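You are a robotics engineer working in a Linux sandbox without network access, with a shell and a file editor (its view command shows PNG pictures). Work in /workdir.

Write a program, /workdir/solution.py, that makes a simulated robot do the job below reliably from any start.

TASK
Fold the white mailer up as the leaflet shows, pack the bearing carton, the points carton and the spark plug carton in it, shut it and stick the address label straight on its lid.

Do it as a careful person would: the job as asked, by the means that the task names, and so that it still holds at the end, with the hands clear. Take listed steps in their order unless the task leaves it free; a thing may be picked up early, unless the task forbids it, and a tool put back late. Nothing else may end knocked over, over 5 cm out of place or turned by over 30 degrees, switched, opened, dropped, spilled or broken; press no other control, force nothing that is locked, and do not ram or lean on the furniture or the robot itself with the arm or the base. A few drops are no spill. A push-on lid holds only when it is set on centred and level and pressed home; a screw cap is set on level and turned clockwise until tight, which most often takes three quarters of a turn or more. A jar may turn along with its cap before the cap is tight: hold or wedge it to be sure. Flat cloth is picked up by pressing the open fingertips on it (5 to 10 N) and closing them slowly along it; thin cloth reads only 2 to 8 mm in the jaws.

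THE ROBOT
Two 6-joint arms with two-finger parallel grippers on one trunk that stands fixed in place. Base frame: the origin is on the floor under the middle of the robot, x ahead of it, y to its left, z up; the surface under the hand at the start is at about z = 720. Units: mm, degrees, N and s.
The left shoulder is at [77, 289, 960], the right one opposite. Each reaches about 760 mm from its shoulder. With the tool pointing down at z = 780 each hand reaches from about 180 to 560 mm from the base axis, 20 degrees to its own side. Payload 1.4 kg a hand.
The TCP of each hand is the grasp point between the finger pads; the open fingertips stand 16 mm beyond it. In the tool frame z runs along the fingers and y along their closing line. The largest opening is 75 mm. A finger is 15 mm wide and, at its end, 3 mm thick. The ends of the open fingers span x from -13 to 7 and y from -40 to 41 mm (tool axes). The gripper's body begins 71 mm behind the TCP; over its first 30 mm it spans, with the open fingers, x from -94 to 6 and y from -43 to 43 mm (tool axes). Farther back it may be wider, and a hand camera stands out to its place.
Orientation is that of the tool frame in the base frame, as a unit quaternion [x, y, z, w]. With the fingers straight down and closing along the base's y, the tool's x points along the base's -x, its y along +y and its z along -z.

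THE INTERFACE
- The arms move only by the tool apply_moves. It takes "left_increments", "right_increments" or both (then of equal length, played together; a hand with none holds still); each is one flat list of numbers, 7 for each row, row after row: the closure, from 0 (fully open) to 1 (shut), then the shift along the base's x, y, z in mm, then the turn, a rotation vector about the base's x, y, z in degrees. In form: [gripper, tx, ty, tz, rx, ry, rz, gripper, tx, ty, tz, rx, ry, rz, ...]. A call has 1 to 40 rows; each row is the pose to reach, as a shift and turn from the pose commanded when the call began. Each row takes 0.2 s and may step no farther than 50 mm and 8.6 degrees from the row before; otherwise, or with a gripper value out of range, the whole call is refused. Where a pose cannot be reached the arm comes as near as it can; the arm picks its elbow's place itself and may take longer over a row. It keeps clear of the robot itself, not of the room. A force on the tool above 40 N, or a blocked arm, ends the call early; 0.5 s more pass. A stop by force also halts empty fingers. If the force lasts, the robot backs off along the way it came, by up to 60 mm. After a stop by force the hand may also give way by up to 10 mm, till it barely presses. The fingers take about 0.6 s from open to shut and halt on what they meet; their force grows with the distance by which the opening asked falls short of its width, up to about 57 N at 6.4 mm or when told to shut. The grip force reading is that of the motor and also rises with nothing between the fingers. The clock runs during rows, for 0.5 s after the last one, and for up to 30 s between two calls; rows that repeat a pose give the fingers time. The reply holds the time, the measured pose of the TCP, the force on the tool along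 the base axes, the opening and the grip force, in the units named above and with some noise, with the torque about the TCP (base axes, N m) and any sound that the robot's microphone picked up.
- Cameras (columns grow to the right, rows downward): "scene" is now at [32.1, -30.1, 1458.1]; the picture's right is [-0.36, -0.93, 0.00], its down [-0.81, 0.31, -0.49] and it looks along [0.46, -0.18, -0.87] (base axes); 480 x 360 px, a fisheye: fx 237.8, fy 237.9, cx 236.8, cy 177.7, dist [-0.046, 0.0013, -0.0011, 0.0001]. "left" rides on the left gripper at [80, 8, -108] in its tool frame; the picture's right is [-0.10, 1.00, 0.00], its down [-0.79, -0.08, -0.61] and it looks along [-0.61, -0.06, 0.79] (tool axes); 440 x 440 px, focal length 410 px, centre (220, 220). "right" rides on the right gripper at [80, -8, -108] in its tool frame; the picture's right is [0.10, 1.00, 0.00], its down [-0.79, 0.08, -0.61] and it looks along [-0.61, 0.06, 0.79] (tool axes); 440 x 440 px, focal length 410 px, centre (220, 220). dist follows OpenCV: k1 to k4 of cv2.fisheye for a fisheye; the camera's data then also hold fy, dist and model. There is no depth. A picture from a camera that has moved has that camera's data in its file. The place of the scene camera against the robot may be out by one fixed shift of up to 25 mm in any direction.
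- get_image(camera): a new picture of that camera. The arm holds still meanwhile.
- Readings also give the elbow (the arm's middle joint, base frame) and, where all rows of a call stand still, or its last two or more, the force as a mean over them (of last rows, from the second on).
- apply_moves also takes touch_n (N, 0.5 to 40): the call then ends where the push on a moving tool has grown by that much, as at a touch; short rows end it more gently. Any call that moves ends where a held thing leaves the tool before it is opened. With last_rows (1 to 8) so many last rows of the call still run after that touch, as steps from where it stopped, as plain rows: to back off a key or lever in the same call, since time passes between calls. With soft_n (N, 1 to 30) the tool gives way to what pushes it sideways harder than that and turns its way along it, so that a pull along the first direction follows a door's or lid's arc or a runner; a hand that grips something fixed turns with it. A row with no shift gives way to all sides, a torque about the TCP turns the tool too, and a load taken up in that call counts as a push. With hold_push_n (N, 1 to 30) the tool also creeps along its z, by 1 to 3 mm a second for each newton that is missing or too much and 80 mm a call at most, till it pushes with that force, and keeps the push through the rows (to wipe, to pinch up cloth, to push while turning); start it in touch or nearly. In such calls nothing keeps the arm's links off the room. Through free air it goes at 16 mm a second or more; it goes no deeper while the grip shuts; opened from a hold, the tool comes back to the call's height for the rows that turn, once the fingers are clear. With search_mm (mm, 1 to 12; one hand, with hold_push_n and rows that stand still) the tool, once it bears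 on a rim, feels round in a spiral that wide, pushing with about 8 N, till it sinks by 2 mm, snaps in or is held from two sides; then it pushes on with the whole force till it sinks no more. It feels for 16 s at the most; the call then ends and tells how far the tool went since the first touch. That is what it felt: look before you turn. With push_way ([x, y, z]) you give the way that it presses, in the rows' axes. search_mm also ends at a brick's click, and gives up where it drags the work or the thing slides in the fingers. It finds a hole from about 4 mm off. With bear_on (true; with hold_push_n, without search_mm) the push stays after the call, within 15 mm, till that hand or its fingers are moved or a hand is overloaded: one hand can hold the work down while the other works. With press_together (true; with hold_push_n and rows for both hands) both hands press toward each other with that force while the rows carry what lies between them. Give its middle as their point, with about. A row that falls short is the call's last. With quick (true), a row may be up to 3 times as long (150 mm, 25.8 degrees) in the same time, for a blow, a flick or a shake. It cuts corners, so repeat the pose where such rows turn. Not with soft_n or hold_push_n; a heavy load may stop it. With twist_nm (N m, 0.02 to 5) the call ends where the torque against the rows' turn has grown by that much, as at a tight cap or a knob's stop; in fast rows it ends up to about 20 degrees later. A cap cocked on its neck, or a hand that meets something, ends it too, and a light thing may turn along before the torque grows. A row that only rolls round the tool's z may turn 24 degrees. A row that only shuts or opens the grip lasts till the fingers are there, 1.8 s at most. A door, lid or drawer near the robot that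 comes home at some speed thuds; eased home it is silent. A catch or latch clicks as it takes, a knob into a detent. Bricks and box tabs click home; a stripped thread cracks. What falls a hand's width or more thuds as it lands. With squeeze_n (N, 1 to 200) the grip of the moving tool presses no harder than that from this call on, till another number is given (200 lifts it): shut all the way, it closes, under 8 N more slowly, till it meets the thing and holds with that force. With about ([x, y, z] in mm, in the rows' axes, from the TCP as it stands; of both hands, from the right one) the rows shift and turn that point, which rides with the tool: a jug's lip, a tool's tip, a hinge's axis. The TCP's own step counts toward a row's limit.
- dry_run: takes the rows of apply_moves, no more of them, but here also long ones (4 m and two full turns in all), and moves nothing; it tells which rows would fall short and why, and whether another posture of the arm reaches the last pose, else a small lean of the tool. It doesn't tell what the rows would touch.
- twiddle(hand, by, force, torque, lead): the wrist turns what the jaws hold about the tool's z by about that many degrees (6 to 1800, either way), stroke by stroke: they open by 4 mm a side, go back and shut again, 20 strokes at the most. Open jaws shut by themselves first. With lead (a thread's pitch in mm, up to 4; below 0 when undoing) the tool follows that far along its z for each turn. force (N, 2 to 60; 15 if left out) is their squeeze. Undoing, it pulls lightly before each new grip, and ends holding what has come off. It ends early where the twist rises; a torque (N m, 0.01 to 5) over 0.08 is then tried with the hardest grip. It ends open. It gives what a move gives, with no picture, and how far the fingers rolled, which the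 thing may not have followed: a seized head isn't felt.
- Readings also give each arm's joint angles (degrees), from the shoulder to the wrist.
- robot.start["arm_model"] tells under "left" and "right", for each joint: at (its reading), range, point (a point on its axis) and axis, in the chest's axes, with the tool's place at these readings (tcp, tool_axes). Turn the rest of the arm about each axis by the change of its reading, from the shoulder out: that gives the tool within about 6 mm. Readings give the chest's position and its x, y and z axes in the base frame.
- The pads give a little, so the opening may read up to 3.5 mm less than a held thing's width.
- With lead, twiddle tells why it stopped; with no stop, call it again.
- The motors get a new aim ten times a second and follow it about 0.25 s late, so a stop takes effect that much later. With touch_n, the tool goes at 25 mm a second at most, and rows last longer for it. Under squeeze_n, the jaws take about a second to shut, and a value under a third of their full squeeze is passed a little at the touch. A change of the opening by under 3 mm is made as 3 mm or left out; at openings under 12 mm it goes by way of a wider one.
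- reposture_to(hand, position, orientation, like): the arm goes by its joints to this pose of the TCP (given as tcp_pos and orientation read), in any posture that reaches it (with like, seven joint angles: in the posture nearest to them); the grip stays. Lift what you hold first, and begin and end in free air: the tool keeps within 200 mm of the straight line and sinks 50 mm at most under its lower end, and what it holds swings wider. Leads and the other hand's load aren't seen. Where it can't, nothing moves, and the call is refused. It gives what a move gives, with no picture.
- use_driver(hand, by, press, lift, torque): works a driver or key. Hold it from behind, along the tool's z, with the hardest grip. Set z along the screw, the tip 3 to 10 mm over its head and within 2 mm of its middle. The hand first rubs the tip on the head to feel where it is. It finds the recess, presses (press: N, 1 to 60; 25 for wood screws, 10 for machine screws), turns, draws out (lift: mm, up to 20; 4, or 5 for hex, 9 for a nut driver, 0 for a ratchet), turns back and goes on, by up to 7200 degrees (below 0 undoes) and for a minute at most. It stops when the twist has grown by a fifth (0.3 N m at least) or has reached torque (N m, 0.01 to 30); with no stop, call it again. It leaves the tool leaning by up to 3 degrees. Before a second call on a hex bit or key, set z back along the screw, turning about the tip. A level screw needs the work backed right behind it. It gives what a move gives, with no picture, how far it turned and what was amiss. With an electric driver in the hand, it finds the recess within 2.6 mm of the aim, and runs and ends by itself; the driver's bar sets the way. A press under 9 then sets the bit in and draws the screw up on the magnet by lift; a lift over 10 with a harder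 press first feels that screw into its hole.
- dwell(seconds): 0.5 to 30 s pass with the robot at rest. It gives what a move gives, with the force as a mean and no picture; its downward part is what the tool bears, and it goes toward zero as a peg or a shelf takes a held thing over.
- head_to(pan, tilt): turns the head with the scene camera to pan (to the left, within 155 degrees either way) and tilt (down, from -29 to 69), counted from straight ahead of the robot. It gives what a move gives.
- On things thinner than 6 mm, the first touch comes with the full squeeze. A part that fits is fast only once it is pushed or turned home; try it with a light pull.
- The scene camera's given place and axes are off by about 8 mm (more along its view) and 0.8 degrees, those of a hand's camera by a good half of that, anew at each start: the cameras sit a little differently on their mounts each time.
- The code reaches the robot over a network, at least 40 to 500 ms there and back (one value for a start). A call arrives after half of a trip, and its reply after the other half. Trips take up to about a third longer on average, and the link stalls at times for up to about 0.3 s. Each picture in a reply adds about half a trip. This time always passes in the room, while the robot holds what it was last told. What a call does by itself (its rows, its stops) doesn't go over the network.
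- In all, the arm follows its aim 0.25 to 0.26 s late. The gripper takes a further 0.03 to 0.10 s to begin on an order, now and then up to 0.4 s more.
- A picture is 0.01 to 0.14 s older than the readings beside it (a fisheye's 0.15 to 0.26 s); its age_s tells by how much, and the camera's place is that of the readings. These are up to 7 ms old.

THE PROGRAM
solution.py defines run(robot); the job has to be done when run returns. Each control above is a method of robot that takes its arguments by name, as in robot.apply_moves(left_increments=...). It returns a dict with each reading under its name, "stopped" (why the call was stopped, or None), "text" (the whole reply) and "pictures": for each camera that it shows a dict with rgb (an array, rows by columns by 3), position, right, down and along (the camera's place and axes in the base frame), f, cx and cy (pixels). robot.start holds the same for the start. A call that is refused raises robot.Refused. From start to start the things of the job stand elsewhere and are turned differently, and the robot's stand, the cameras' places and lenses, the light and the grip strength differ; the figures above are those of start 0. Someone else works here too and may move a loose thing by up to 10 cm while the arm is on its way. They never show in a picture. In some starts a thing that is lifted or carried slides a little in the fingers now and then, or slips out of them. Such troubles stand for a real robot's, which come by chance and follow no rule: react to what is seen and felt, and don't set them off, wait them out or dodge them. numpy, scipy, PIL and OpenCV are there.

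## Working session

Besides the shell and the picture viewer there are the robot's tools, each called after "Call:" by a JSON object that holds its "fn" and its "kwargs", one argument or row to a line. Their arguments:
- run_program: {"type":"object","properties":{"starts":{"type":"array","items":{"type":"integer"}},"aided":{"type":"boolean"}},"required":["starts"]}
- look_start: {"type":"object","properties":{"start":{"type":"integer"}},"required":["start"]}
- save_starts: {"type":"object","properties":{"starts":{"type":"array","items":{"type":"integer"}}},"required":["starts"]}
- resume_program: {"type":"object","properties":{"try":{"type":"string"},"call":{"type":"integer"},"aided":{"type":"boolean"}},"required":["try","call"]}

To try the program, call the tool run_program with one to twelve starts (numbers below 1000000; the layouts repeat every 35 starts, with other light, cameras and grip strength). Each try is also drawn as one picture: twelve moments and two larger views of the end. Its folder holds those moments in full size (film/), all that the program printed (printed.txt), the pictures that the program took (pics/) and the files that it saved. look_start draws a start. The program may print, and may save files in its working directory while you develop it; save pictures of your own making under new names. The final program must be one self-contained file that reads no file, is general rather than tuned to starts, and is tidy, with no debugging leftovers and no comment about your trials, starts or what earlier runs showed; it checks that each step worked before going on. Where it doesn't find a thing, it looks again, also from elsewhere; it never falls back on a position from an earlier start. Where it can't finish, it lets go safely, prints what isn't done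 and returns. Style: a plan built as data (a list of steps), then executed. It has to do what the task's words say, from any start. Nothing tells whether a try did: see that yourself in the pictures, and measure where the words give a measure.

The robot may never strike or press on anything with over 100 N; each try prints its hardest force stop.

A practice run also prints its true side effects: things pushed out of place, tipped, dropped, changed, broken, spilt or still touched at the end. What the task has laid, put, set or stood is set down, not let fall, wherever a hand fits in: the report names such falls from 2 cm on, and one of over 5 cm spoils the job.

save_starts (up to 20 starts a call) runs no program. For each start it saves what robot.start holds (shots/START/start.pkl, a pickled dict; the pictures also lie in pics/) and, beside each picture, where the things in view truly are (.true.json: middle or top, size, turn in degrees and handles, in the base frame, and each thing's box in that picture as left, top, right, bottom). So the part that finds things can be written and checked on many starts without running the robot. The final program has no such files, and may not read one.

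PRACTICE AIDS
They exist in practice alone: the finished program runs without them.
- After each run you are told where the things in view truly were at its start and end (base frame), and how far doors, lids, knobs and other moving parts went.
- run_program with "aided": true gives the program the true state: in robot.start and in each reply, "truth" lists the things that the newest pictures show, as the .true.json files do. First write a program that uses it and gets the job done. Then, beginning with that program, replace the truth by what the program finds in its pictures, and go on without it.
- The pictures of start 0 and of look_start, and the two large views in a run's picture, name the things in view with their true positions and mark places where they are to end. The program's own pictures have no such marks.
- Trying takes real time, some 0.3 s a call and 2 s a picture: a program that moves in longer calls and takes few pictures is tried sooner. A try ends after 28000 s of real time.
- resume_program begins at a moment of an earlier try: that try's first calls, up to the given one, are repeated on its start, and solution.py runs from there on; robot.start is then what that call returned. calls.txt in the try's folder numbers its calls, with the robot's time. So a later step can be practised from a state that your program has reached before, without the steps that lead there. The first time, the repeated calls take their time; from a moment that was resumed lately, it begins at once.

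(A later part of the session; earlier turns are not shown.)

```bash
cd /workdir && cat src/a_geom.py src/b_arm.py
```

```text
"""Fold a roll-end mailer, pack three cartons in it, shut it and stick the label on its lid.

Lengths are in mm, angles in degrees. A pose is a 4 x 4 matrix. The mailer's frame has its origin
on the table under the middle of the floor panel, x to the mailer's right and y toward its lid.
"""
import re

import cv2
import numpy as np
from scipy.ndimage import map_coordinates
from scipy.optimize import least_squares
from scipy.spatial.transform import Rotation

TABLE = 720.0
CARD = 2.8
UP = np.array([0.0, 0.0, 1.0])


class Failed(Exception):
    """A step could not be done."""


# ---------------------------------------------------------------- geometry

def unit(v):
    v = np.asarray(v, float)
    return v / np.linalg.norm(v, axis=-1, keepdims=True)


def wrap(angle):
    return (angle + 180.0) % 360.0 - 180.0


def cos(angle):
    return np.cos(np.radians(angle))


def sin(angle):
    return np.sin(np.radians(angle))


def shift(x=0.0, y=0.0, z=0.0):
    T = np.eye(4)
    T[:3, 3] = x, y, z
    return T


def turn(axis, angle):
    T = np.eye(4)
    i, j = (axis + 1) % 3, (axis + 2) % 3
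    T[i, i] = T[j, j] = cos(angle)
    T[j, i] = sin(angle)
    T[i, j] = -T[j, i]
    return T


def rx(angle):
    return turn(0, angle)


def ry(angle):
    return turn(1, angle)


def rz(angle):
    return turn(2, angle)


def nudge(v):
    """The pose given by a shift v[:3] and a rotation vector v[3:]."""
    T = shift(*v[:3])
    T[:3, :3] = cv2.Rodrigues(np.radians(np.asarray(v[3:6], float)))[0]
    return T


def rotvec(R):
    return Rotation.from_matrix(R[:3, :3]).as_rotvec(degrees=True)


def inv(T):
    I = np.eye(4)
    I[:3, :3] = T[:3, :3].T
    I[:3, 3] = -I[:3, :3] @ T[:3, 3]
    return I


def apply(T, points):
    return np.asarray(points, float) @ T[:3, :3].T + T[:3, 3]


def rotate(T, vectors):
    return np.asarray(vectors, float) @ T[:3, :3].T


def yaw_of(T):
    return np.degrees(np.arctan2(T[1, 0], T[0, 0]))


def on_table(x, y, yaw):
    return shift(x, y, TABLE) @ rz(yaw)


def blend(A, B, s):
    """The pose at the share s of the way from A to B."""
    T = nudge(np.r_[0, 0, 0, s * rotvec(B @ inv(A))]) @ A
    T[:3, 3] = A[:3, 3] + s * (B[:3, 3] - A[:3, 3])
    return T


def gap(A, B):
    """The distance and the angle between two poses."""
    return np.linalg.norm(A[:3, 3] - B[:3, 3]), np.linalg.norm(rotvec(B @ inv(A)))


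def tool(point, along, camera_side):
    """The pose of the fingertips at point, with the fingers running along the given direction."""
    z = unit(along)
    x = unit(np.asarray(camera_side, float) - z * np.dot(camera_side, z))
    T = shift(*point)
    T[:3, :3] = np.c_[x, np.cross(z, x), z]
    return T


def heading(azimuth, dip, roll):
    """The fingers point toward azimuth and dip below level; at roll 0 the camera is over them."""
    return rz(azimuth) @ ry(90 + dip) @ rz(180 + roll)


def by_finger(T, toward, width):
    """The pose at which one finger, the one farthest toward the given way, has its tip where T has its origin."""
    return T @ shift(0, -np.sign(T[:3, 1] @ toward) * (width / 2 + 2), 0)


def steps(first, last, step):
    """Even steps, none longer than step, from just after first to last."""
    return np.linspace(first, last, int(abs(last - first) / step - 1e-9) + 2)[1:]


# ---------------------------------------------------------------- arms

JOINT_RANGE = np.array([[-148, 173], [-88, 118], [2, 175], [-88, 88], [2, 178], [-118, 118]], float)
FRICTION = np.array([0.28, 1.08, 0.68, 0.6, 0.62, 0.62])     # how far each joint trails its aim
STIFFNESS = np.array([80.0, 80.0, 80.0, 10.0, 10.0, 10.0])   # N m / rad
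YIELD = 0.6                                                  # the share of the sag that a push causes too
OPEN = 75.0
TIP = shift(1, 0, 16)                                        # between the fingertips, from the TCP
FLANGE = shift(166.3, 0, -44) @ ry(90)

# What an arm's readings are off by, and how far that may be: joint zeros, sag under the arm's own
# weight, the place and lean of its foot, and the seat of its camera.
ZERO, SAG, FOOT, MOUNT, GEAR = slice(0, 6), slice(6, 12), slice(12, 18), slice(18, 24), slice(24, 30)
ARM_MEAN = np.r_[np.zeros(6), 0, 0.07, 0.15, 1.0, 2.0, 0.5, np.zeros(4), -1.0, 0, np.zeros(12)]
ARM_SPREAD = np.r_[1.5, 1.5, 1.5, 3, 3, 3, 0.01, 0.05, 0.15, 0.5, 0.8, 0.5, 8, 5, 4, 0.5, 0.6, 0.01,
                   6, 4, 8, 0.6, 0.6, 0.6, 0.4, 0.2, 0.3, 0.3, 0.5, 0.1]


def chain(side, q):
    """The TCP's pose, and a point on each joint's axis and that axis, for the joint angles q."""
    links = ((shift(60, 300 * side, 960), 2, -side, q[0]), (shift(20), 1, 1, q[1]),
             (shift(z=264), 1, 1, q[2] - 90), (shift(245, 0, 60), 1, 1, q[3]),
             (shift(74), 2, side, q[4] - 90), (np.eye(4), 0, -side, q[5]))
    T, points, axes = np.eye(4), [], []
    for link, axis, sign, angle in links:
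        T = T @ link @ turn(axis, sign * angle)
        points.append(T[:3, 3])
        axes.append(sign * T[:3, axis])
    return T @ FLANGE, np.array(points), np.array(axes)


def joints_for(side, T):
    """The joint angles for a TCP pose, and the room left to the nearest limit (below 0: out of reach)."""
    wrist = apply(T, [-44, 0, -166.3]) - [60, 300 * side, 960]
    swing = np.degrees(np.arctan2(wrist[1], wrist[0]))
    z, wrist = rotate(rz(-swing), [T[:3, 2], wrist])
    q5 = 90 + side * np.degrees(np.arcsin(np.clip(z[1], -1, 1)))
    pitch = wrap(np.degrees(np.arctan2(-z[2], z[0])) - 90) + 90
    x, y = wrist[0] - 20 - 74 * cos(pitch), wrist[2] + 74 * sin(pitch)
    upper, fore, span = 264.0, np.hypot(245, 60), np.hypot(x, y)
    bend = np.arccos(np.clip((span ** 2 - upper ** 2 - fore ** 2) / (2 * upper * fore), -1, 1))
    q2 = np.degrees(np.arctan2(x, y) - np.arctan2(fore * np.sin(bend), upper + fore * np.cos(bend)))
    q3 = np.degrees(bend + np.arctan2(60, 245))
    roll = inv(rz(swing) @ ry(pitch) @ rz(side * (q5 - 90))) @ T @ ry(-90)
    q = np.array([-side * swing, q2, q3, pitch - q2 - q3 + 90, q5,
                  -side * np.degrees(np.arctan2(roll[2, 1], roll[1, 1]))])
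    return q, min((q - JOINT_RANGE[:, 0]).min(), (JOINT_RANGE[:, 1] - q).min(), upper + fore - span)


def pose_of(position, *axes):
    T = shift(*position)
    u, _, v = np.linalg.svd(np.array(axes, float).T)
    T[:3, :3] = u @ v
    return T


class Arm:
    """One arm: its readings, what it was last told, and where its fingertips truly are."""

    def __init__(self, name, reply):
        self.name, self.side = name, 1 if name == "left" else -1
        self.errors = ARM_MEAN.copy()
        self.read(reply)
        picture = reply["pictures"][name]
        self.lens = inv(chain(self.side, self.q)[0]) @ pose_of(
            picture["position"], picture["right"], picture["down"], picture["along"])
        self.aim = self.q.copy()        # the joint angles last commanded
        self.lead = np.zeros(6)         # the part of the aim that overcomes the joints' friction
        self.goal = self.q.copy()       # the readings wanted
        self.push = np.zeros(6)         # the force and the torque (N mm) wanted at the fingertips
        self.extra = np.zeros(3)        # the part of that force that keeps them on their path
        self.width = self.opening

    def read(self, reply):
        if self.name + "_joint angles" in reply:
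            self.q = np.delete(np.array(reply[self.name + "_joint angles"], float), 2)
            self.opening = reply[self.name + "_opening"]
            self.grip_force = reply[self.name + "_finger_force"]
            self.force = np.array(reply.get(self.name + "_mean force", reply[self.name + "_force"]), float)

    def bent(self, q, errors):
        """How far the links stand from the readings q."""
        T, points, axes = chain(self.side, q)
        weights = ((8.0, apply(T, [-35, 0, -120]), 6), (10.0, (points[2] + points[3]) / 2, 3), (5.0, points[3], 3))
        load = sum((np.arange(6) < reach) * (axes * np.cross(at - points, -newtons * UP)).sum(1)
                   for newtons, at, reach in weights) / 1000
        return errors[ZERO] + errors[SAG] * load + errors[GEAR] * (q - [30, 25, 90, 50, 90, 0]) / 60

    def foot(self, errors):
        shoulder = shift(60, 300 * self.side, 960)
        return shoulder @ nudge(errors[FOOT]) @ inv(shoulder)

    def tcp(self, q, errors):
        return self.foot(errors) @ chain(self.side, q + self.bent(q, errors))[0]

    def camera(self, q, errors):
        return self.tcp(q, errors) @ self.lens @ nudge(errors[MOUNT])

    def tip_at(self, q):
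        return self.tcp(q, self.errors) @ TIP

    @property
    def tip(self):
        torque = np.radians(self.aim - self.lead - self.q) * STIFFNESS
        return self.tip_at(self.q - YIELD * self.errors[SAG] * torque)

    @property
    def wanted(self):
        return self.tip_at(self.goal)

    def solve(self, tip):
        """The readings at which the fingertips truly have this pose, and the room left to the limits."""
        true, room = joints_for(self.side, inv(self.foot(self.errors)) @ tip @ inv(TIP))
        q = true - self.bent(true - self.errors[ZERO], self.errors)
        return q, min(room, (q - JOINT_RANGE[:, 0]).min(), (JOINT_RANGE[:, 1] - q).min())

    def give(self, q, push):
        """How far the joints' aim has to lie beyond q for the fingertips to push with this force and torque."""
        T, points, axes = chain(self.side, q)
        torque = (axes * (np.cross((T @ TIP)[:3, 3] - points, push[:3]) + push[3:])).sum(1) / 1000
        return np.degrees(torque / STIFFNESS) + YIELD * self.errors[SAG] * torque

    def softness(self):
        """How far the fingertips give way, in mm for each newton, as a 3 x 3 matrix."""
        return np.array([self.tip_at(self.goal + self.give(self.goal, push))[:3, 3] - self.wanted[:3, 3]
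                         for push in np.eye(6)[:3]]).T


class Way:
    """A stretch of one hand's motion: where it ends, and its opening and push there.

    Along the direction loose, Rig.follow lets the push alone rule.
    """

    def __init__(self, tip=None, width=None, push=None, joints=None, loose=(0, 0, 0)):
        self.tip, self.width, self.joints, self.loose = tip, width, joints, np.array(loose, float)
        self.push = None if push is None else np.r_[push, np.zeros(6 - len(push))]

    def placed(self, frame, side):
        """This Way, given in frame, in the base frame; for side -1 its mirror image."""
        T = frame @ np.diag([side, 1, 1, 1])
        tip = None if self.tip is None else T @ self.tip @ np.diag([1, side, 1, 1])
        push = None if self.push is None else np.r_[rotate(T, self.push[:3]), side * rotate(T, self.push[3:])]
        return Way(tip, self.width, push, self.joints, rotate(T, self.loose))


def as_way(step):
    return step if isinstance(step, Way) else Way(step)


SLACK = Way(push=(0, 0, 0))


class Rig:
    """The robot's two arms, moved so that the true fingertips follow given paths."""

    def __init__(self, robot):
        self.robot = robot
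        self.left, self.right = Arm("left", robot.start), Arm("right", robot.start)
        self.arms = (self.left, self.right)
        self.heard = ""

    def call(self, control, **arguments):
        reply = getattr(self.robot, control)(**arguments)
        for arm in self.arms:
            arm.read(reply)
        self.heard += str(reply.get("sound", ""))
        return reply

    def wait(self, seconds=0.5):
        self.call("dwell", seconds=seconds)

    def send(self, aims, **options):
        """Plays rows of (joint aims, opening) for one or both arms."""
        arms, rows = list(aims), list(zip(*aims.values()))
        while rows:
            last, played = [(arm.aim, arm.width) for arm in arms], []
            for number, row in enumerate(rows):
                steps = max(max(np.divide(gap(chain(arm.side, a[0])[0], chain(arm.side, b[0])[0]), (45, 7.5)))
                            for arm, a, b in zip(arms, last, row))
                for s in np.linspace(0, 1, int(steps) + 2)[1:]:
                    played.append((number + (s == 1), [(a[0] + s * (b[0] - a[0]), b[1]) for a, b in zip(last, row)]))
                last = row
            played, increments = played[:40], {}
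            for k, arm in enumerate(arms):
                origin, flat = chain(arm.side, arm.aim)[0], []
                for _, row in played:
                    arm.aim, arm.width = row[k]
                    T = chain(arm.side, arm.aim)[0]
                    flat += [1 - arm.width / OPEN, *(T[:3, 3] - origin[:3, 3]), *rotvec(T @ inv(origin))]
                increments[arm.name + "_increments"] = [float(v) for v in flat]
            reply = self.call("apply_moves", **increments, **options)
            trouble = reply["stopped"] or next((key for key in reply if "out of reach" in key), None)
            if trouble:
                self.resume(arms)
                if "left the tool" not in trouble:
                    raise Failed("a move was cut short: " + trouble)
                played = played[:int(re.search(r"row (\d+)", trouble).group(1))]
            rows = rows[min(played[-1][0], len(rows) - bool(trouble)):]

    def resume(self, moving):
        """A stop makes both arms slack; the one that stood still takes up its push again."""
        held = {arm: [(arm.aim, arm.width)] for arm in self.arms if arm not in moving}
        for arm in self.arms:
            arm.aim = arm.q.copy()
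        if held:
            self.send(held)

    def grip(self, arm, width, squeeze=200):
        self.send({arm: [(arm.aim, width)]}, squeeze_n=squeeze)

    def swing(self, targets, speed=200.0):
        """Takes hands through free air, by their joints, to the given poses."""
        self.move({arm: [Way(width=way.width, joints=arm.solve(way.tip)[0])]
                   for arm, way in zip(targets, map(as_way, targets.values()))}, speed)

    def move(self, paths, speed=120.0, **options):
        """Moves one or both hands through lists of Ways, stretch by stretch in step."""
        paths = {arm: list(map(as_way, ways)) for arm, ways in paths.items()}
        aims = {arm: [] for arm in paths}
        state = {arm: (arm.goal, arm.width, arm.push, arm.lead) for arm in paths}
        for k in range(max(map(len, paths.values()))):
            ways = {arm: ways[k] if k < len(ways) else Way() for arm, ways in paths.items()}
            count = max(self.rows_for(arm, state[arm], way, speed) for arm, way in ways.items())
            for arm, way in ways.items():
                q0, width0, push0, lead = state[arm]
                width = width0 if way.width is None else way.width
                push = push0 if way.push is None else way.push
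                q, begin = q0, arm.tip_at(q0)
                for s in np.arange(1, count + 1) / count:
                    last = q
                    if way.joints is not None:
                        q = q0 + s * (way.joints - q0)
                    elif way.tip is not None:
                        q, room = arm.solve(blend(begin, way.tip, s))
                        if room < 1.5:
                            raise Failed("the %s hand can't reach %s" % (arm.name, way.tip[:3, 3].round()))
                    lead = np.clip(lead + 12 * (q - last), -FRICTION, FRICTION)
                    aims[arm].append((q + lead + arm.give(q, push0 + s * (push - push0)),
                                      width0 + s * (width - width0)))
                state[arm] = q, width, push, lead
        for arm in paths:
            arm.goal, _, arm.push, arm.lead = state[arm]
            arm.extra = arm.extra * arm.push.any()
        self.send(aims, **options)

    def follow(self, paths, most=6.0, speed=80.0, **options):
        """As move, but with up to so many newtons more, where the work holds the fingertips off their path."""
        for k in range(max(map(len, paths.values()))):
            step = {}
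            for arm, ways in paths.items():
                way = as_way(ways[min(k, len(ways) - 1)])
                firm = np.eye(3) - np.outer(way.loose, way.loose)
                extra = firm @ (arm.extra + 0.8 * np.linalg.solve(
                    firm @ arm.softness() @ firm + np.eye(3), (arm.wanted - arm.tip)[:3, 3]))
                arm.extra = extra * min(1.0, most / max(np.linalg.norm(extra), 1e-6))
                step[arm] = [Way(way.tip, way.width, np.r_[arm.extra, 0, 0, 0] + (0 if way.push is None else way.push))]
            self.move(step, speed, **options)

    @staticmethod
    def rows_for(arm, state, way, speed):
        q0, width, push, _ = state
        begin = arm.tip_at(q0)
        end = way.tip if way.tip is not None else begin if way.joints is None else arm.tip_at(way.joints)
        distance, angle = gap(begin, end)
        swing = np.abs(arm.solve(end)[0] - q0).max()
        rows = max(distance / (0.2 * speed), max(angle, swing) / min(0.05 * speed, 5.0))
        if way.joints is not None:
            rows = max(rows, np.abs(way.joints - q0)[:3].sum() / (0.025 * speed))
        if way.width is not None:
            rows = max(rows, abs(way.width - width) / (0.4 * speed))
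        if way.push is not None:
            rows = max(rows, np.linalg.norm((way.push - push) / [2, 2, 2, 150, 150, 150]))
        return max(1, int(np.ceil(rows)))

    def settle(self, *arms, within=0.8, tries=4):
        """Trims the aim of free hands till the readings are the wanted ones."""
        for _ in range(tries):
            self.wait()
            aims = {}
            for arm in arms:
                distance, angle = gap(arm.tip, arm.wanted)
                if distance > within or angle > within:
                    miss = arm.goal - arm.q
                    onward = np.sign(miss) == np.sign(arm.lead)
                    trimmed = np.where(onward, arm.lead + miss, np.sign(miss) * 0.85 * FRICTION)
                    arm.lead = np.where(np.abs(miss) > 0.12, np.clip(trimmed, -3, 3), arm.lead)
                    aims[arm] = [(arm.goal + arm.lead + arm.give(arm.goal, arm.push), arm.width)]
            if not aims:
                return
            self.send(aims)
```

```bash
cd /workdir && cat src/b_box.py src/e_job.py src/f_fold.py
```

```text
# ---------------------------------------------------------------- the mailer

def mirrored(half):
    return list(half) + [(-x, y) for x, y in half[::-1] if x]


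def flipped(outline, sx=1, sy=1):
    return [(sx * x, sy * y) for x, y in outline[::sx * sy]]


def list_panels():
    """Each panel of the flat blank: its parent, a point of its crease, the way it runs from there, its outline."""
    panels = {
        "floor": (None, None, None, mirrored([(103.3, -61.5), (103.3, 61.5)])),
        "front": ("floor", (0, -61.5), (0, -1), mirrored(
            [(0, -111.5), (4, -112.3), (7.2, -114.5), (9.3, -118), (10, -122.3), (99.8, -122.3), (99.8, -61.5)])),
        "back": ("floor", (0, 61.5), (0, 1), mirrored([(99.8, 61.5), (99.8, 122.4)])),
        "lid": ("back", (0, 122.4), (0, 1), mirrored([(92, 122.4), (92, 242.4)])),
        "tuck": ("lid", (0, 242.4), (0, 1), mirrored(
            [(87.8, 242.4), (87.8, 277), (86.3, 283.5), (82, 290), (76, 294.8), (68, 297.3)]))}
    ear = [(99.8, 64.3), (153.7, 64.3), (157.6, 68), (157.6, 104.2), (133, 118.4), (99.8, 120.7)]
    for side, s in (("left", -1), ("right", 1)):
        for name, parent, x, outline in (
                ("front ear", "front", 99.8, flipped(ear, 1, -1)), ("back ear", "back", 99.8, ear),
                ("outer", "floor", 103.3, [(103.3, -63.3), (164.3, -63.3), (164.3, 63.3), (103.3, 63.3)]),
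                ("top", side + " outer", 164.3, [(164.3, -59), (171.1, -59), (171.1, 59), (164.3, 59)]),
                ("inner", side + " top", 171.1, [(171.1, -59), (230.3, -56), (230.3, 56), (171.1, 59)]),
                ("wing", "lid", 92, [(92, 123.5), (97, 123.5), (101, 126.7), (109, 130.6), (115.3, 135.3), (121.7, 141.5),
                                     (133.6, 157), (144.2, 176), (144.2, 217.7), (92, 235.8)])):
            panels[side + " " + name] = parent, (s * x, 0), (s, 0), flipped(outline, s)
    return panels


PANELS = list_panels()


def flat_crease(name):
    """A frame on a panel's crease in the flat blank: x runs out along the panel, z to the mailer's inside."""
    _, point, way, _ = PANELS[name]
    return shift(*point, CARD / 2) @ rz(np.degrees(np.arctan2(way[1], way[0])))


def folded(name, angles):
    """The pose that takes a panel's points from the flat blank to their place with the creases at these angles."""
    if PANELS[name][0] is None:
        return np.eye(4)
    return crease(name, angles) @ ry(-angles.get(name, 0.0)) @ inv(flat_crease(name))


def crease(name, angles):
    """Where that frame of a panel's crease is with the other creases at these angles."""
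    return folded(PANELS[name][0], angles) @ flat_crease(name)


# ---------------------------------------------------------------- the job

HEAD = dict(pan=0.0, tilt=58.0)


class Job:
    """The robot, and what it knows of the things on the table."""

    def __init__(self, robot):
        self.rig = Rig(robot)
        self.left, self.right = self.arms = self.rig.arms
        self.survey = Survey(self.arms)
        self.masks = {}
        self.frame = None           # the mailer's

    def look(self, arm=None):
        """A picture from an arm's camera or from the scene camera, with its corrected pose."""
        name = arm.name if arm else "scene"
        self.rig.wait()
        view = View(self.rig.call("get_image", camera=name)["pictures"][name])
        if arm:
            view.given, view.pose = arm.q, arm.camera(arm.q, arm.errors)
            view.free = self.masks.get(arm, view.free)
        else:
            view.given, view.pose = view.pose, view.pose @ nudge(self.survey.scene_error)
        return view

    # Paths at the mailer are given in its frame and as for the left hand; the right hand mirrors them.

    def placed(self, paths):
        return {arm: [as_way(way).placed(self.frame, arm.side) for way in ways] for arm, ways in paths.items()}

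    def move(self, arm, *ways, **options):
        self.rig.move(self.placed({arm: ways}), **options)

    def follow(self, arm, *ways, **options):
        self.rig.follow(self.placed({arm: ways}), **options)

    def swing(self, arm, way):
        self.rig.swing({arm: self.placed({arm: [way]})[arm][0]})

    def draw_back(self, arm, distance, **options):
        self.rig.move({arm: [SLACK, arm.wanted @ shift(z=-distance)]}, **options)

    def park(self, *arms):
        self.rig.swing({arm: tool((230, 500 * arm.side, 930), -UP, rotate(rz(45 * arm.side), (-1, 0, 0))) for arm in arms})

    def survey_poses(self, arm, count):
        """Varied poses, well over the table, from which a hand's camera sees the blank."""
        random, poses = np.random.default_rng(0), []
        while len(poses) < count:
            T = rz(random.uniform(-80, 20) * arm.side) @ ry(180 - random.uniform(-20, 45)) @ rx(random.uniform(-25, 25))
            T = T @ rz(random.uniform(-100, 100))
            camera = T @ inv(TIP) @ arm.lens
            target = apply(self.frame, [random.uniform(-130, 130), random.uniform(-60, 170), 0])
            T[:3, 3] = target - rotate(camera, [0, -0.2, 1]) * random.uniform(230, 340) - camera[:3, 3]
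            q, room = arm.solve(T)
            if room > 12 and camera[2, 2] < -0.55 and T[2, 3] > TABLE + 115 and 230 < T[0, 3] < 620:
                poses.append(q)
        route = [arm.goal]
        while poses:
            route.append(poses.pop(int(np.argmin([np.abs(q - route[-1]).max() for q in poses]))))
        return route[1:]

    def calibrate(self):
        self.rig.call("head_to", **HEAD)
        self.park(*self.arms)
        view = self.look()
        self.frame, share = find_blank(view)
        self.survey.places.append([*self.frame[:2, 3], yaw_of(self.frame)])
        self.survey.add(None, view, view.given, *match_blank(view, self.frame, 3)[:2])
        for arm in self.arms:
            views = []
            for q in self.survey_poses(arm, 10):
                self.rig.move({arm: [Way(joints=q, width=OPEN)]}, 200)
                views.append(self.look(arm))
            self.park(arm)
            tips, hand = find_tips(views)
            self.survey.tips[arm] = views[0], tips
            self.masks[arm] = 1 - cv2.dilate(hand.astype(np.float32), np.ones((7, 7)))
            for k, view in enumerate(views):
                view.free, view.pose = self.masks[arm], arm.camera(view.given, arm.errors)
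                frame, information, share = match_blank(view, on_table(*self.survey.places[-1]), 45 if k < 3 else 15)
                if share > 0.7:
                    self.survey.add(arm, view, view.given, frame, information)
                    sizes = self.survey.solve()
        print(sizes.round(1))
        self.frame = on_table(*self.survey.places[-1])


# ---------------------------------------------------------------- folding

OUT, BACK = np.array([-1.0, 0, 0]), np.array([0, 1.0, 0])


def prise(job, arm, panel, reach, along, lean, camera, angle, squeeze, press):
    """Lifts a panel's edge off the table: one finger stands behind its crease, the other closes on its edge."""
    hinge, behind = crease(panel, {}), 9
    span = min(reach + behind + 10, OPEN + 4)

    def pose(a, span=None, height=0):
        chord = np.array([reach * cos(a) + behind, reach * sin(a) - CARD])
        return (hinge @ shift(-behind, along, CARD / 2 + height + 5 * abs(sin(lean)))
                @ ry(-np.degrees(np.arctan2(chord[1], chord[0])))
                @ tool(((span or np.linalg.norm(chord)) / 2, 0, 0), (0, sin(lean), -cos(lean)), (0, camera, 0)))

    def push(down, lift):
        standing = rotate(hinge, (0, (down - lift) * sin(lean / 3.5), -down))
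        return np.r_[standing + lift * UP, np.cross(rotate(hinge, (-(reach + behind) / 2, 0, 0)), standing - lift * UP)]

    job.swing(arm, Way(pose(0, span, 80), span - 4))
    job.move(arm, pose(0, span, 8))
    job.rig.settle(arm)
    job.move(arm, pose(0, span), Way(push=push(press / 1.6, -press / 5.5)), speed=25)
    job.move(arm, Way(pose(0, reach + behind + 3), reach + behind - 4), speed=25, squeeze_n=squeeze)
    job.rig.grip(arm, 0, squeeze)
    job.move(arm, *[Way(pose(a), push=push(press, 3)) for a in steps(0, angle, 6)], speed=25)
    job.rig.wait(8)
    #@ brief(job,'prised',arm,'','fW','Llidwing','LinW','LWtop','RinW','RWtop')
    job.move(arm, Way(push=push(8, 0)), speed=50)
    job.rig.grip(arm, span - 4)
    job.move(arm, SLACK, pose(angle * 0.75, span, 12), pose(angle / 3, span, 60), speed=50)


def prise_side(job, arm):
    prise(job, arm, "left inner", 59.2, 0, -20, 1, 44, squeeze=11, press=22)
    #@ brief(job,'side prised',arm,'scene','LinW','LWtop','RinW','RWtop')


def hold_down(job, arm, point, width, lean, force=19):
    """Holds the mailer down at a point of its floor with a hand whose fingers run down along lean."""
    along = np.r_[lean, -np.sqrt(1 - np.dot(lean, lean))]
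    aside = -unit(np.r_[lean, 0])
    pose = lambda height, back=0: tool(np.r_[point, height] + back * aside, along, aside)
    job.swing(arm, Way(pose(100, 20), width))
    job.move(arm, pose(55), pose(14, -6))
    job.rig.settle(arm)
    job.move(arm, pose(5), Way(push=force * np.r_[0.4 * along[:2], -1]), speed=40)
    return lambda: job.move(arm, SLACK, pose(20, 3), pose(70, 40), pose(120, 55), shift(x=-210) @ pose(130, 55))


def fold_front(job, top=155):
    arm, hinge = job.left, crease("front", {})
    #@ job.assume={}
    prise(job, arm, "front", 61, -45, 0, -1, 28, squeeze=11, press=26)

    def fork(a, out=0, height=0):
        tilt = np.interp(a, (15, 70), (30, 14))
        along = unit((-sin(tilt), np.clip((a - 20) / 160, 0, 0.7), -cos(tilt)))
        point = apply(ry(-a), (61, -45, -1.4)) + 11 * along if a < 90 - tilt else apply(ry(-a), (50, -45, -1.4))
        return hinge @ by_finger(tool(point + [out, 0, height], along, (0, -1, 0)), (1, 0, 0), 24)

    inward = lambda a, force: rotate(hinge @ ry(-a), force * UP)
    job.move(arm, Way(fork(11, 16, 60), 24))
    release = hold_down(job, job.right, (-50, 55), OPEN, (sin(42), 0))
    job.move(arm, fork(11, 16))
    job.rig.settle(arm)
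    job.move(arm, fork(11), Way(fork(20), push=inward(20, 3.5)), speed=30)
    #@ job.assume=lambda s:{'front':20+s*(top-20)}; TOUCH.add('front')
    job.follow(arm, *[Way(fork(a), push=inward(a, np.interp(a, (20, 140), (3.5, 5.5)))) for a in (*steps(20, top, 10), top)], most=8)
    #@ brief(job,'front',arm,'left','fW')
    job.rig.wait(10)
    #@ job.assume=lambda s:{'front':top-s*(top-80)}
    job.move(arm, *[Way(fork(a), push=(0, 0, 0)) for a in steps(top, 80, 12)], speed=60)
    #@ job.assume={'front':93}
    job.move(arm, fork(80, height=70))
    release()
    #@ brief(job,'front done',arm,'scene','fW')


def fold_back(job, top=155):
    """The back wall has no free edge, so it is raised by the lid's left wing."""
    arm, helper = job.left, job.right
    #@ job.assume={'front':93}; TOUCH.update(['left wing','lid']); K=('fW','bW','lid','Llidwing')
    prise(job, arm, "left wing", 52.2, -186, -38, 1, 40, squeeze=8, press=18)
    #@ brief(job,'wing',arm,'',*K); true_frame(job)

    def angles(a):
        return {"back": a, "left wing": np.interp(a, (0, 45, 90, 125), (28, 22, 10, -12)),
                "lid": np.interp(a, (0, 15, 45, 60, 138, 165), (0, 11, 11, 7, 7, -30))}

    def jaws(a, point, dip, skew, width):
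        """The jaws round the wing, with the lower finger's tip at a point of the lid's frame."""
        lid = folded("lid", angles(a))
        along = rotate(lid, (cos(skew) * cos(dip), sin(skew), -cos(skew) * sin(dip)))
        normal = rotate(lid, (sin(dip), 0, cos(dip)))
        return by_finger(tool(apply(lid, point), along, np.cross(along, normal)), -normal, width - 3)

    def fork(a):
        x, y, z, dip, skew, width = (np.interp(a, (4, 15, 35, 56), values) for values in (
            (-92, -90, -90, -90), (198, 196, 190, 184), (-6, -4, -3, -2), (38, 32, 24, 22), (20, 15, 0, -22), (28, 22, 16, 14)))
        return Way(jaws(a, (x, y, z), dip, skew, width), width, rotate(rx(a), 2.8 * UP))

    pinch = lambda a, dip=None: jaws(a, (-90, 184, -1), angles(a)["left wing"] if dip is None else dip, -22, 3)

    def raised(a):
        radial = rotate(rx(a + 4), BACK)
        return Way(pinch(a), 0, rotate(rx(a + 4), 3.2 * UP) - np.interp(a, (56, 75, 95), (0, 2, 11)) * radial, loose=radial)

    def lowered(a, share=1.0, dip=None):
        return Way(pinch(a, dip), 0, share * np.array([0, -0.8, -np.interp(a, (100, 138), (11, 7))]), loose=UP)

    release = hold_down(job, helper, (5, 0), OPEN, (0, sin(38)))
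    #@ job.assume={'front':93,'left wing':14}
    entry = [jaws(0, (x, y, z), dip, 20, 30) for x, y, z, dip in (
        (-156, 184, 2.5, 50), (-134, 186, 2.5, 48), (-122, 188, 2.5, 46), (-114, 190, 3, 42), (-106, 193, 4, 40),
        (-99, 196, 5, 38), (-94, 198, 6, 38))]
    job.swing(arm, Way(shift(z=60) @ entry[0], 30))
    job.move(arm, shift(z=3) @ entry[0])
    job.rig.settle(arm)
    job.move(arm, *entry[:2], speed=30)
    #@ brief(job,'under',arm,'left',*K); job.assume=None
    job.follow(arm, *entry[2:], speed=40)
    #@ job.assume=lambda s:{'front':93,**angles(56*s)}
    job.follow(arm, *map(fork, [*steps(0, 16, 4), *steps(16, 56, 7)]), most=5)
    #@ job.assume={'front':93,**angles(56)}
    job.move(arm, Way(pinch(56), 8), speed=40)
    job.rig.grip(arm, 0, 30)
    arm.extra = np.zeros(3)
    #@ brief(job,'pinch',arm,'',*K); job.assume=lambda s:{'front':93,**angles(56+39*s)}
    job.follow(arm, *map(raised, steps(56, 95, 7)), most=2)
    #@ job.assume={'front':93,**angles(95)}
    release()
    #@ job.assume=lambda s:{'front':93,**angles(95+43*s)}
    job.follow(arm, *map(lowered, steps(95, 138, 6.5)), most=2)
    #@ brief(job,'138',arm,'',*K); job.assume={'front':93,**angles(138)}

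    def presser(a, force=0, height=0):
        point = apply(folded("back", {"back": a}), (-45, 61.5 + 46, -1 - height))
        return Way(tool(point, (sin(35), -0.15, -cos(35)), OUT), 0, force * unit((0, -0.5 * sin(a), -1)))

    job.swing(helper, Way(shift(-110, 0, 60) @ presser(138, height=40).tip, 0))
    job.move(helper, presser(138, height=25))
    job.move(helper, presser(138, 5), speed=40)
    #@ job.assume=lambda s:{'front':93,**angles(138+(top-138)*s)}; TOUCH.add('back')
    job.rig.follow(job.placed({arm: [Way(pinch(a), push=(0, 0, np.interp(a, (138, 155), (-4, 2)))) for a in steps(138, top, 5)],
                               helper: [presser(a, 11) for a in steps(138, top, 5)]}), most=6)
    job.rig.wait(10)
    #@ brief(job,'pressed',helper,'scene',*K); job.assume=lambda s:{'front':93,**angles(top+(138-top)*s)}
    job.rig.move(job.placed({arm: [lowered(138)], helper: [presser(138)]}), speed=40)
    #@ job.assume={'front':93,**angles(138)}
    job.move(helper, presser(138, height=25), shift(-170, 0, 80) @ presser(138, height=25).tip)
    #@ job.assume=lambda s:{'front':93,**angles(138-48*s)}
    job.move(arm, lowered(125, 0.7, -8), lowered(110, 0.5, -4), lowered(100, 0.3, -2), lowered(92, 0.2, 0), speed=60)
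    #@ brief(job,'returned',arm,'',*K); job.assume={'front':93,'back':92}
    job.move(arm, SLACK)
    job.rig.grip(arm, 26)
    job.draw_back(arm, 75, speed=60)
    #@ brief(job,'back done',arm,'scene',*K)


STANDING = {"front": 90, "back": 90}


def fold_ears(job, arm, first=-45, top=135):
    """Sweeps the two ears at the arm's side into the mailer with shut fingers."""
    #@ K=('LfE','LbE','RfE','RbE','bW','fW'); sd=arm.name; TOUCH.update([sd+' front ear',sd+' back ear']); base={**STANDING,'lid':-9,sd+' front ear':-22,sd+' back ear':-22}
    for name, y, azimuths in (("left front ear", -95, (25, 20, 20)), ("left back ear", 95, (20, 0, 35))):
        def stick(a, back=0):
            point = apply(folded(name, {**STANDING, name: a}), (-142, y, -6))
            return shift(*point) @ heading(np.interp(a, (-50, 0, 135), azimuths), np.interp(a, (-50, 0), (48, 42)), 65) @ shift(z=-back)

        #@ job.assume=base; nm=name.replace('left',sd)
        job.move(arm, Way(shift(-190, 0, 110) @ heading(0, 42, 65), 0), stick(first, 90), stick(first))
        #@ job.assume=lambda s:{**base,nm:-30+s*(top+30)}
        job.follow(arm, *map(stick, steps(first, top, 15)), most=3)
        job.rig.wait(8)
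        #@ brief(job,name[5:],arm,arm.name,*K); base[nm]=80; job.assume=base
        job.move(arm, *[Way(stick(a), push=(0, 0, 0)) for a in (115, 90, 65)], stick(65, 80))


def fold_side(job, arm):
    """Raises the side wall at the arm's side over the ears, rolls it over them and clicks its tabs home."""
    def angles(outer, roll):
        return {**STANDING, "left outer": outer, "left top": roll / 2, "left inner": roll / 2}

    def on_wall(outer, roll, x, z):
        return apply(folded("left inner", angles(outer, roll)), (x, 0, z))

    def jaws(point, tilt, lean=0):
        return tool(point, (sin(tilt) * cos(lean), sin(lean), -cos(tilt) * cos(lean)), -BACK)

    def stick(outer, roll, reach=48, width=0, force=0):
        T = jaws(on_wall(outer, roll, -171 - reach, -2), np.interp(outer + roll, (15, 90, 180), (45, 30, 5)),
                 np.interp(outer + roll, (40, 120), (0, 28)))
        return Way(T @ shift(0, np.sign(T[:3, 1] @ OUT) * width / 2, 0), width,
                   rotate(folded("left inner", angles(outer, roll)), force * UP))

    def astride(roll, force):
        inner, outer = -98 + 49 * sin(roll), -108
        return Way(jaws(((inner + outer) / 2, -4, 65 + 49 * cos(roll)), np.interp(roll, (100, 130), (8, 0)), 28),
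                   inner - outer, -force * UP)

    #@ K=[k.replace('L',arm.name[0].upper()) for k in ('LoutW','LWtop','LinW','LfE','LbE','bW','fW')]; sd=arm.name; TOUCH.update([sd+' inner',sd+' outer',sd+' top'])
    #@ A=lambda f,p:{k.replace('left',sd):v for k,v in {**angles(f,p),'lid':-9,'left front ear':85,'left back ear':85}.items()}; job.assume=A(0,14)
    entry = lambda x, height=0: Way(jaws((x, 0, 4 + height), 45), 0)
    job.move(arm, entry(-245, 80), entry(-245, 4))
    job.rig.settle(arm)
    job.move(arm, entry(-217), speed=40)
    #@ brief(job,'under',arm,'',*K)
    #@ job.assume=lambda s:A(90*s,22)
    job.follow(arm, *[stick(a, 22, 47, force=1.8) for a in (0, 5, *range(10, 91, 10))], most=4)
    #@ brief(job,'up',arm,'',*K); job.assume=lambda s:A(90,35+60*s)
    job.follow(arm, *[stick(90, a, 45, np.interp(a, (25, 90), (0, 56)), 4) for a in range(32, 96, 9)], most=5)
    #@ brief(job,'over',arm,arm.name,*K); save(job,'over'+sd); job.assume=lambda s:A(90,100+45*s)
    job.follow(arm, *[astride(a, np.interp(a, (105, 135), (4, 7))) for a in steps(98, 147, 7)], most=6)
    #@ brief(job,'147',arm,arm.name,*K); job.assume=lambda s:A(90,145+30*s)
    job.follow(arm, *[astride(a, 6) for a in steps(147, 171, 8)], most=6)
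    #@ brief(job,'171',arm,arm.name,*K); job.assume=A(90,180)
    job.move(arm, Way(jaws((-100, -4, 16), 0, 28), push=-4 * UP))
    job.rig.grip(arm, 0)
    job.rig.wait(2)
    #@ brief(job,'squeezed',arm,arm.name,*K); save(job,'sq'+sd)
    job.move(arm, SLACK)
    job.rig.grip(arm, 30)
    job.draw_back(arm, 90)
    #@ brief(job,'side done',arm,'scene',*K)
```

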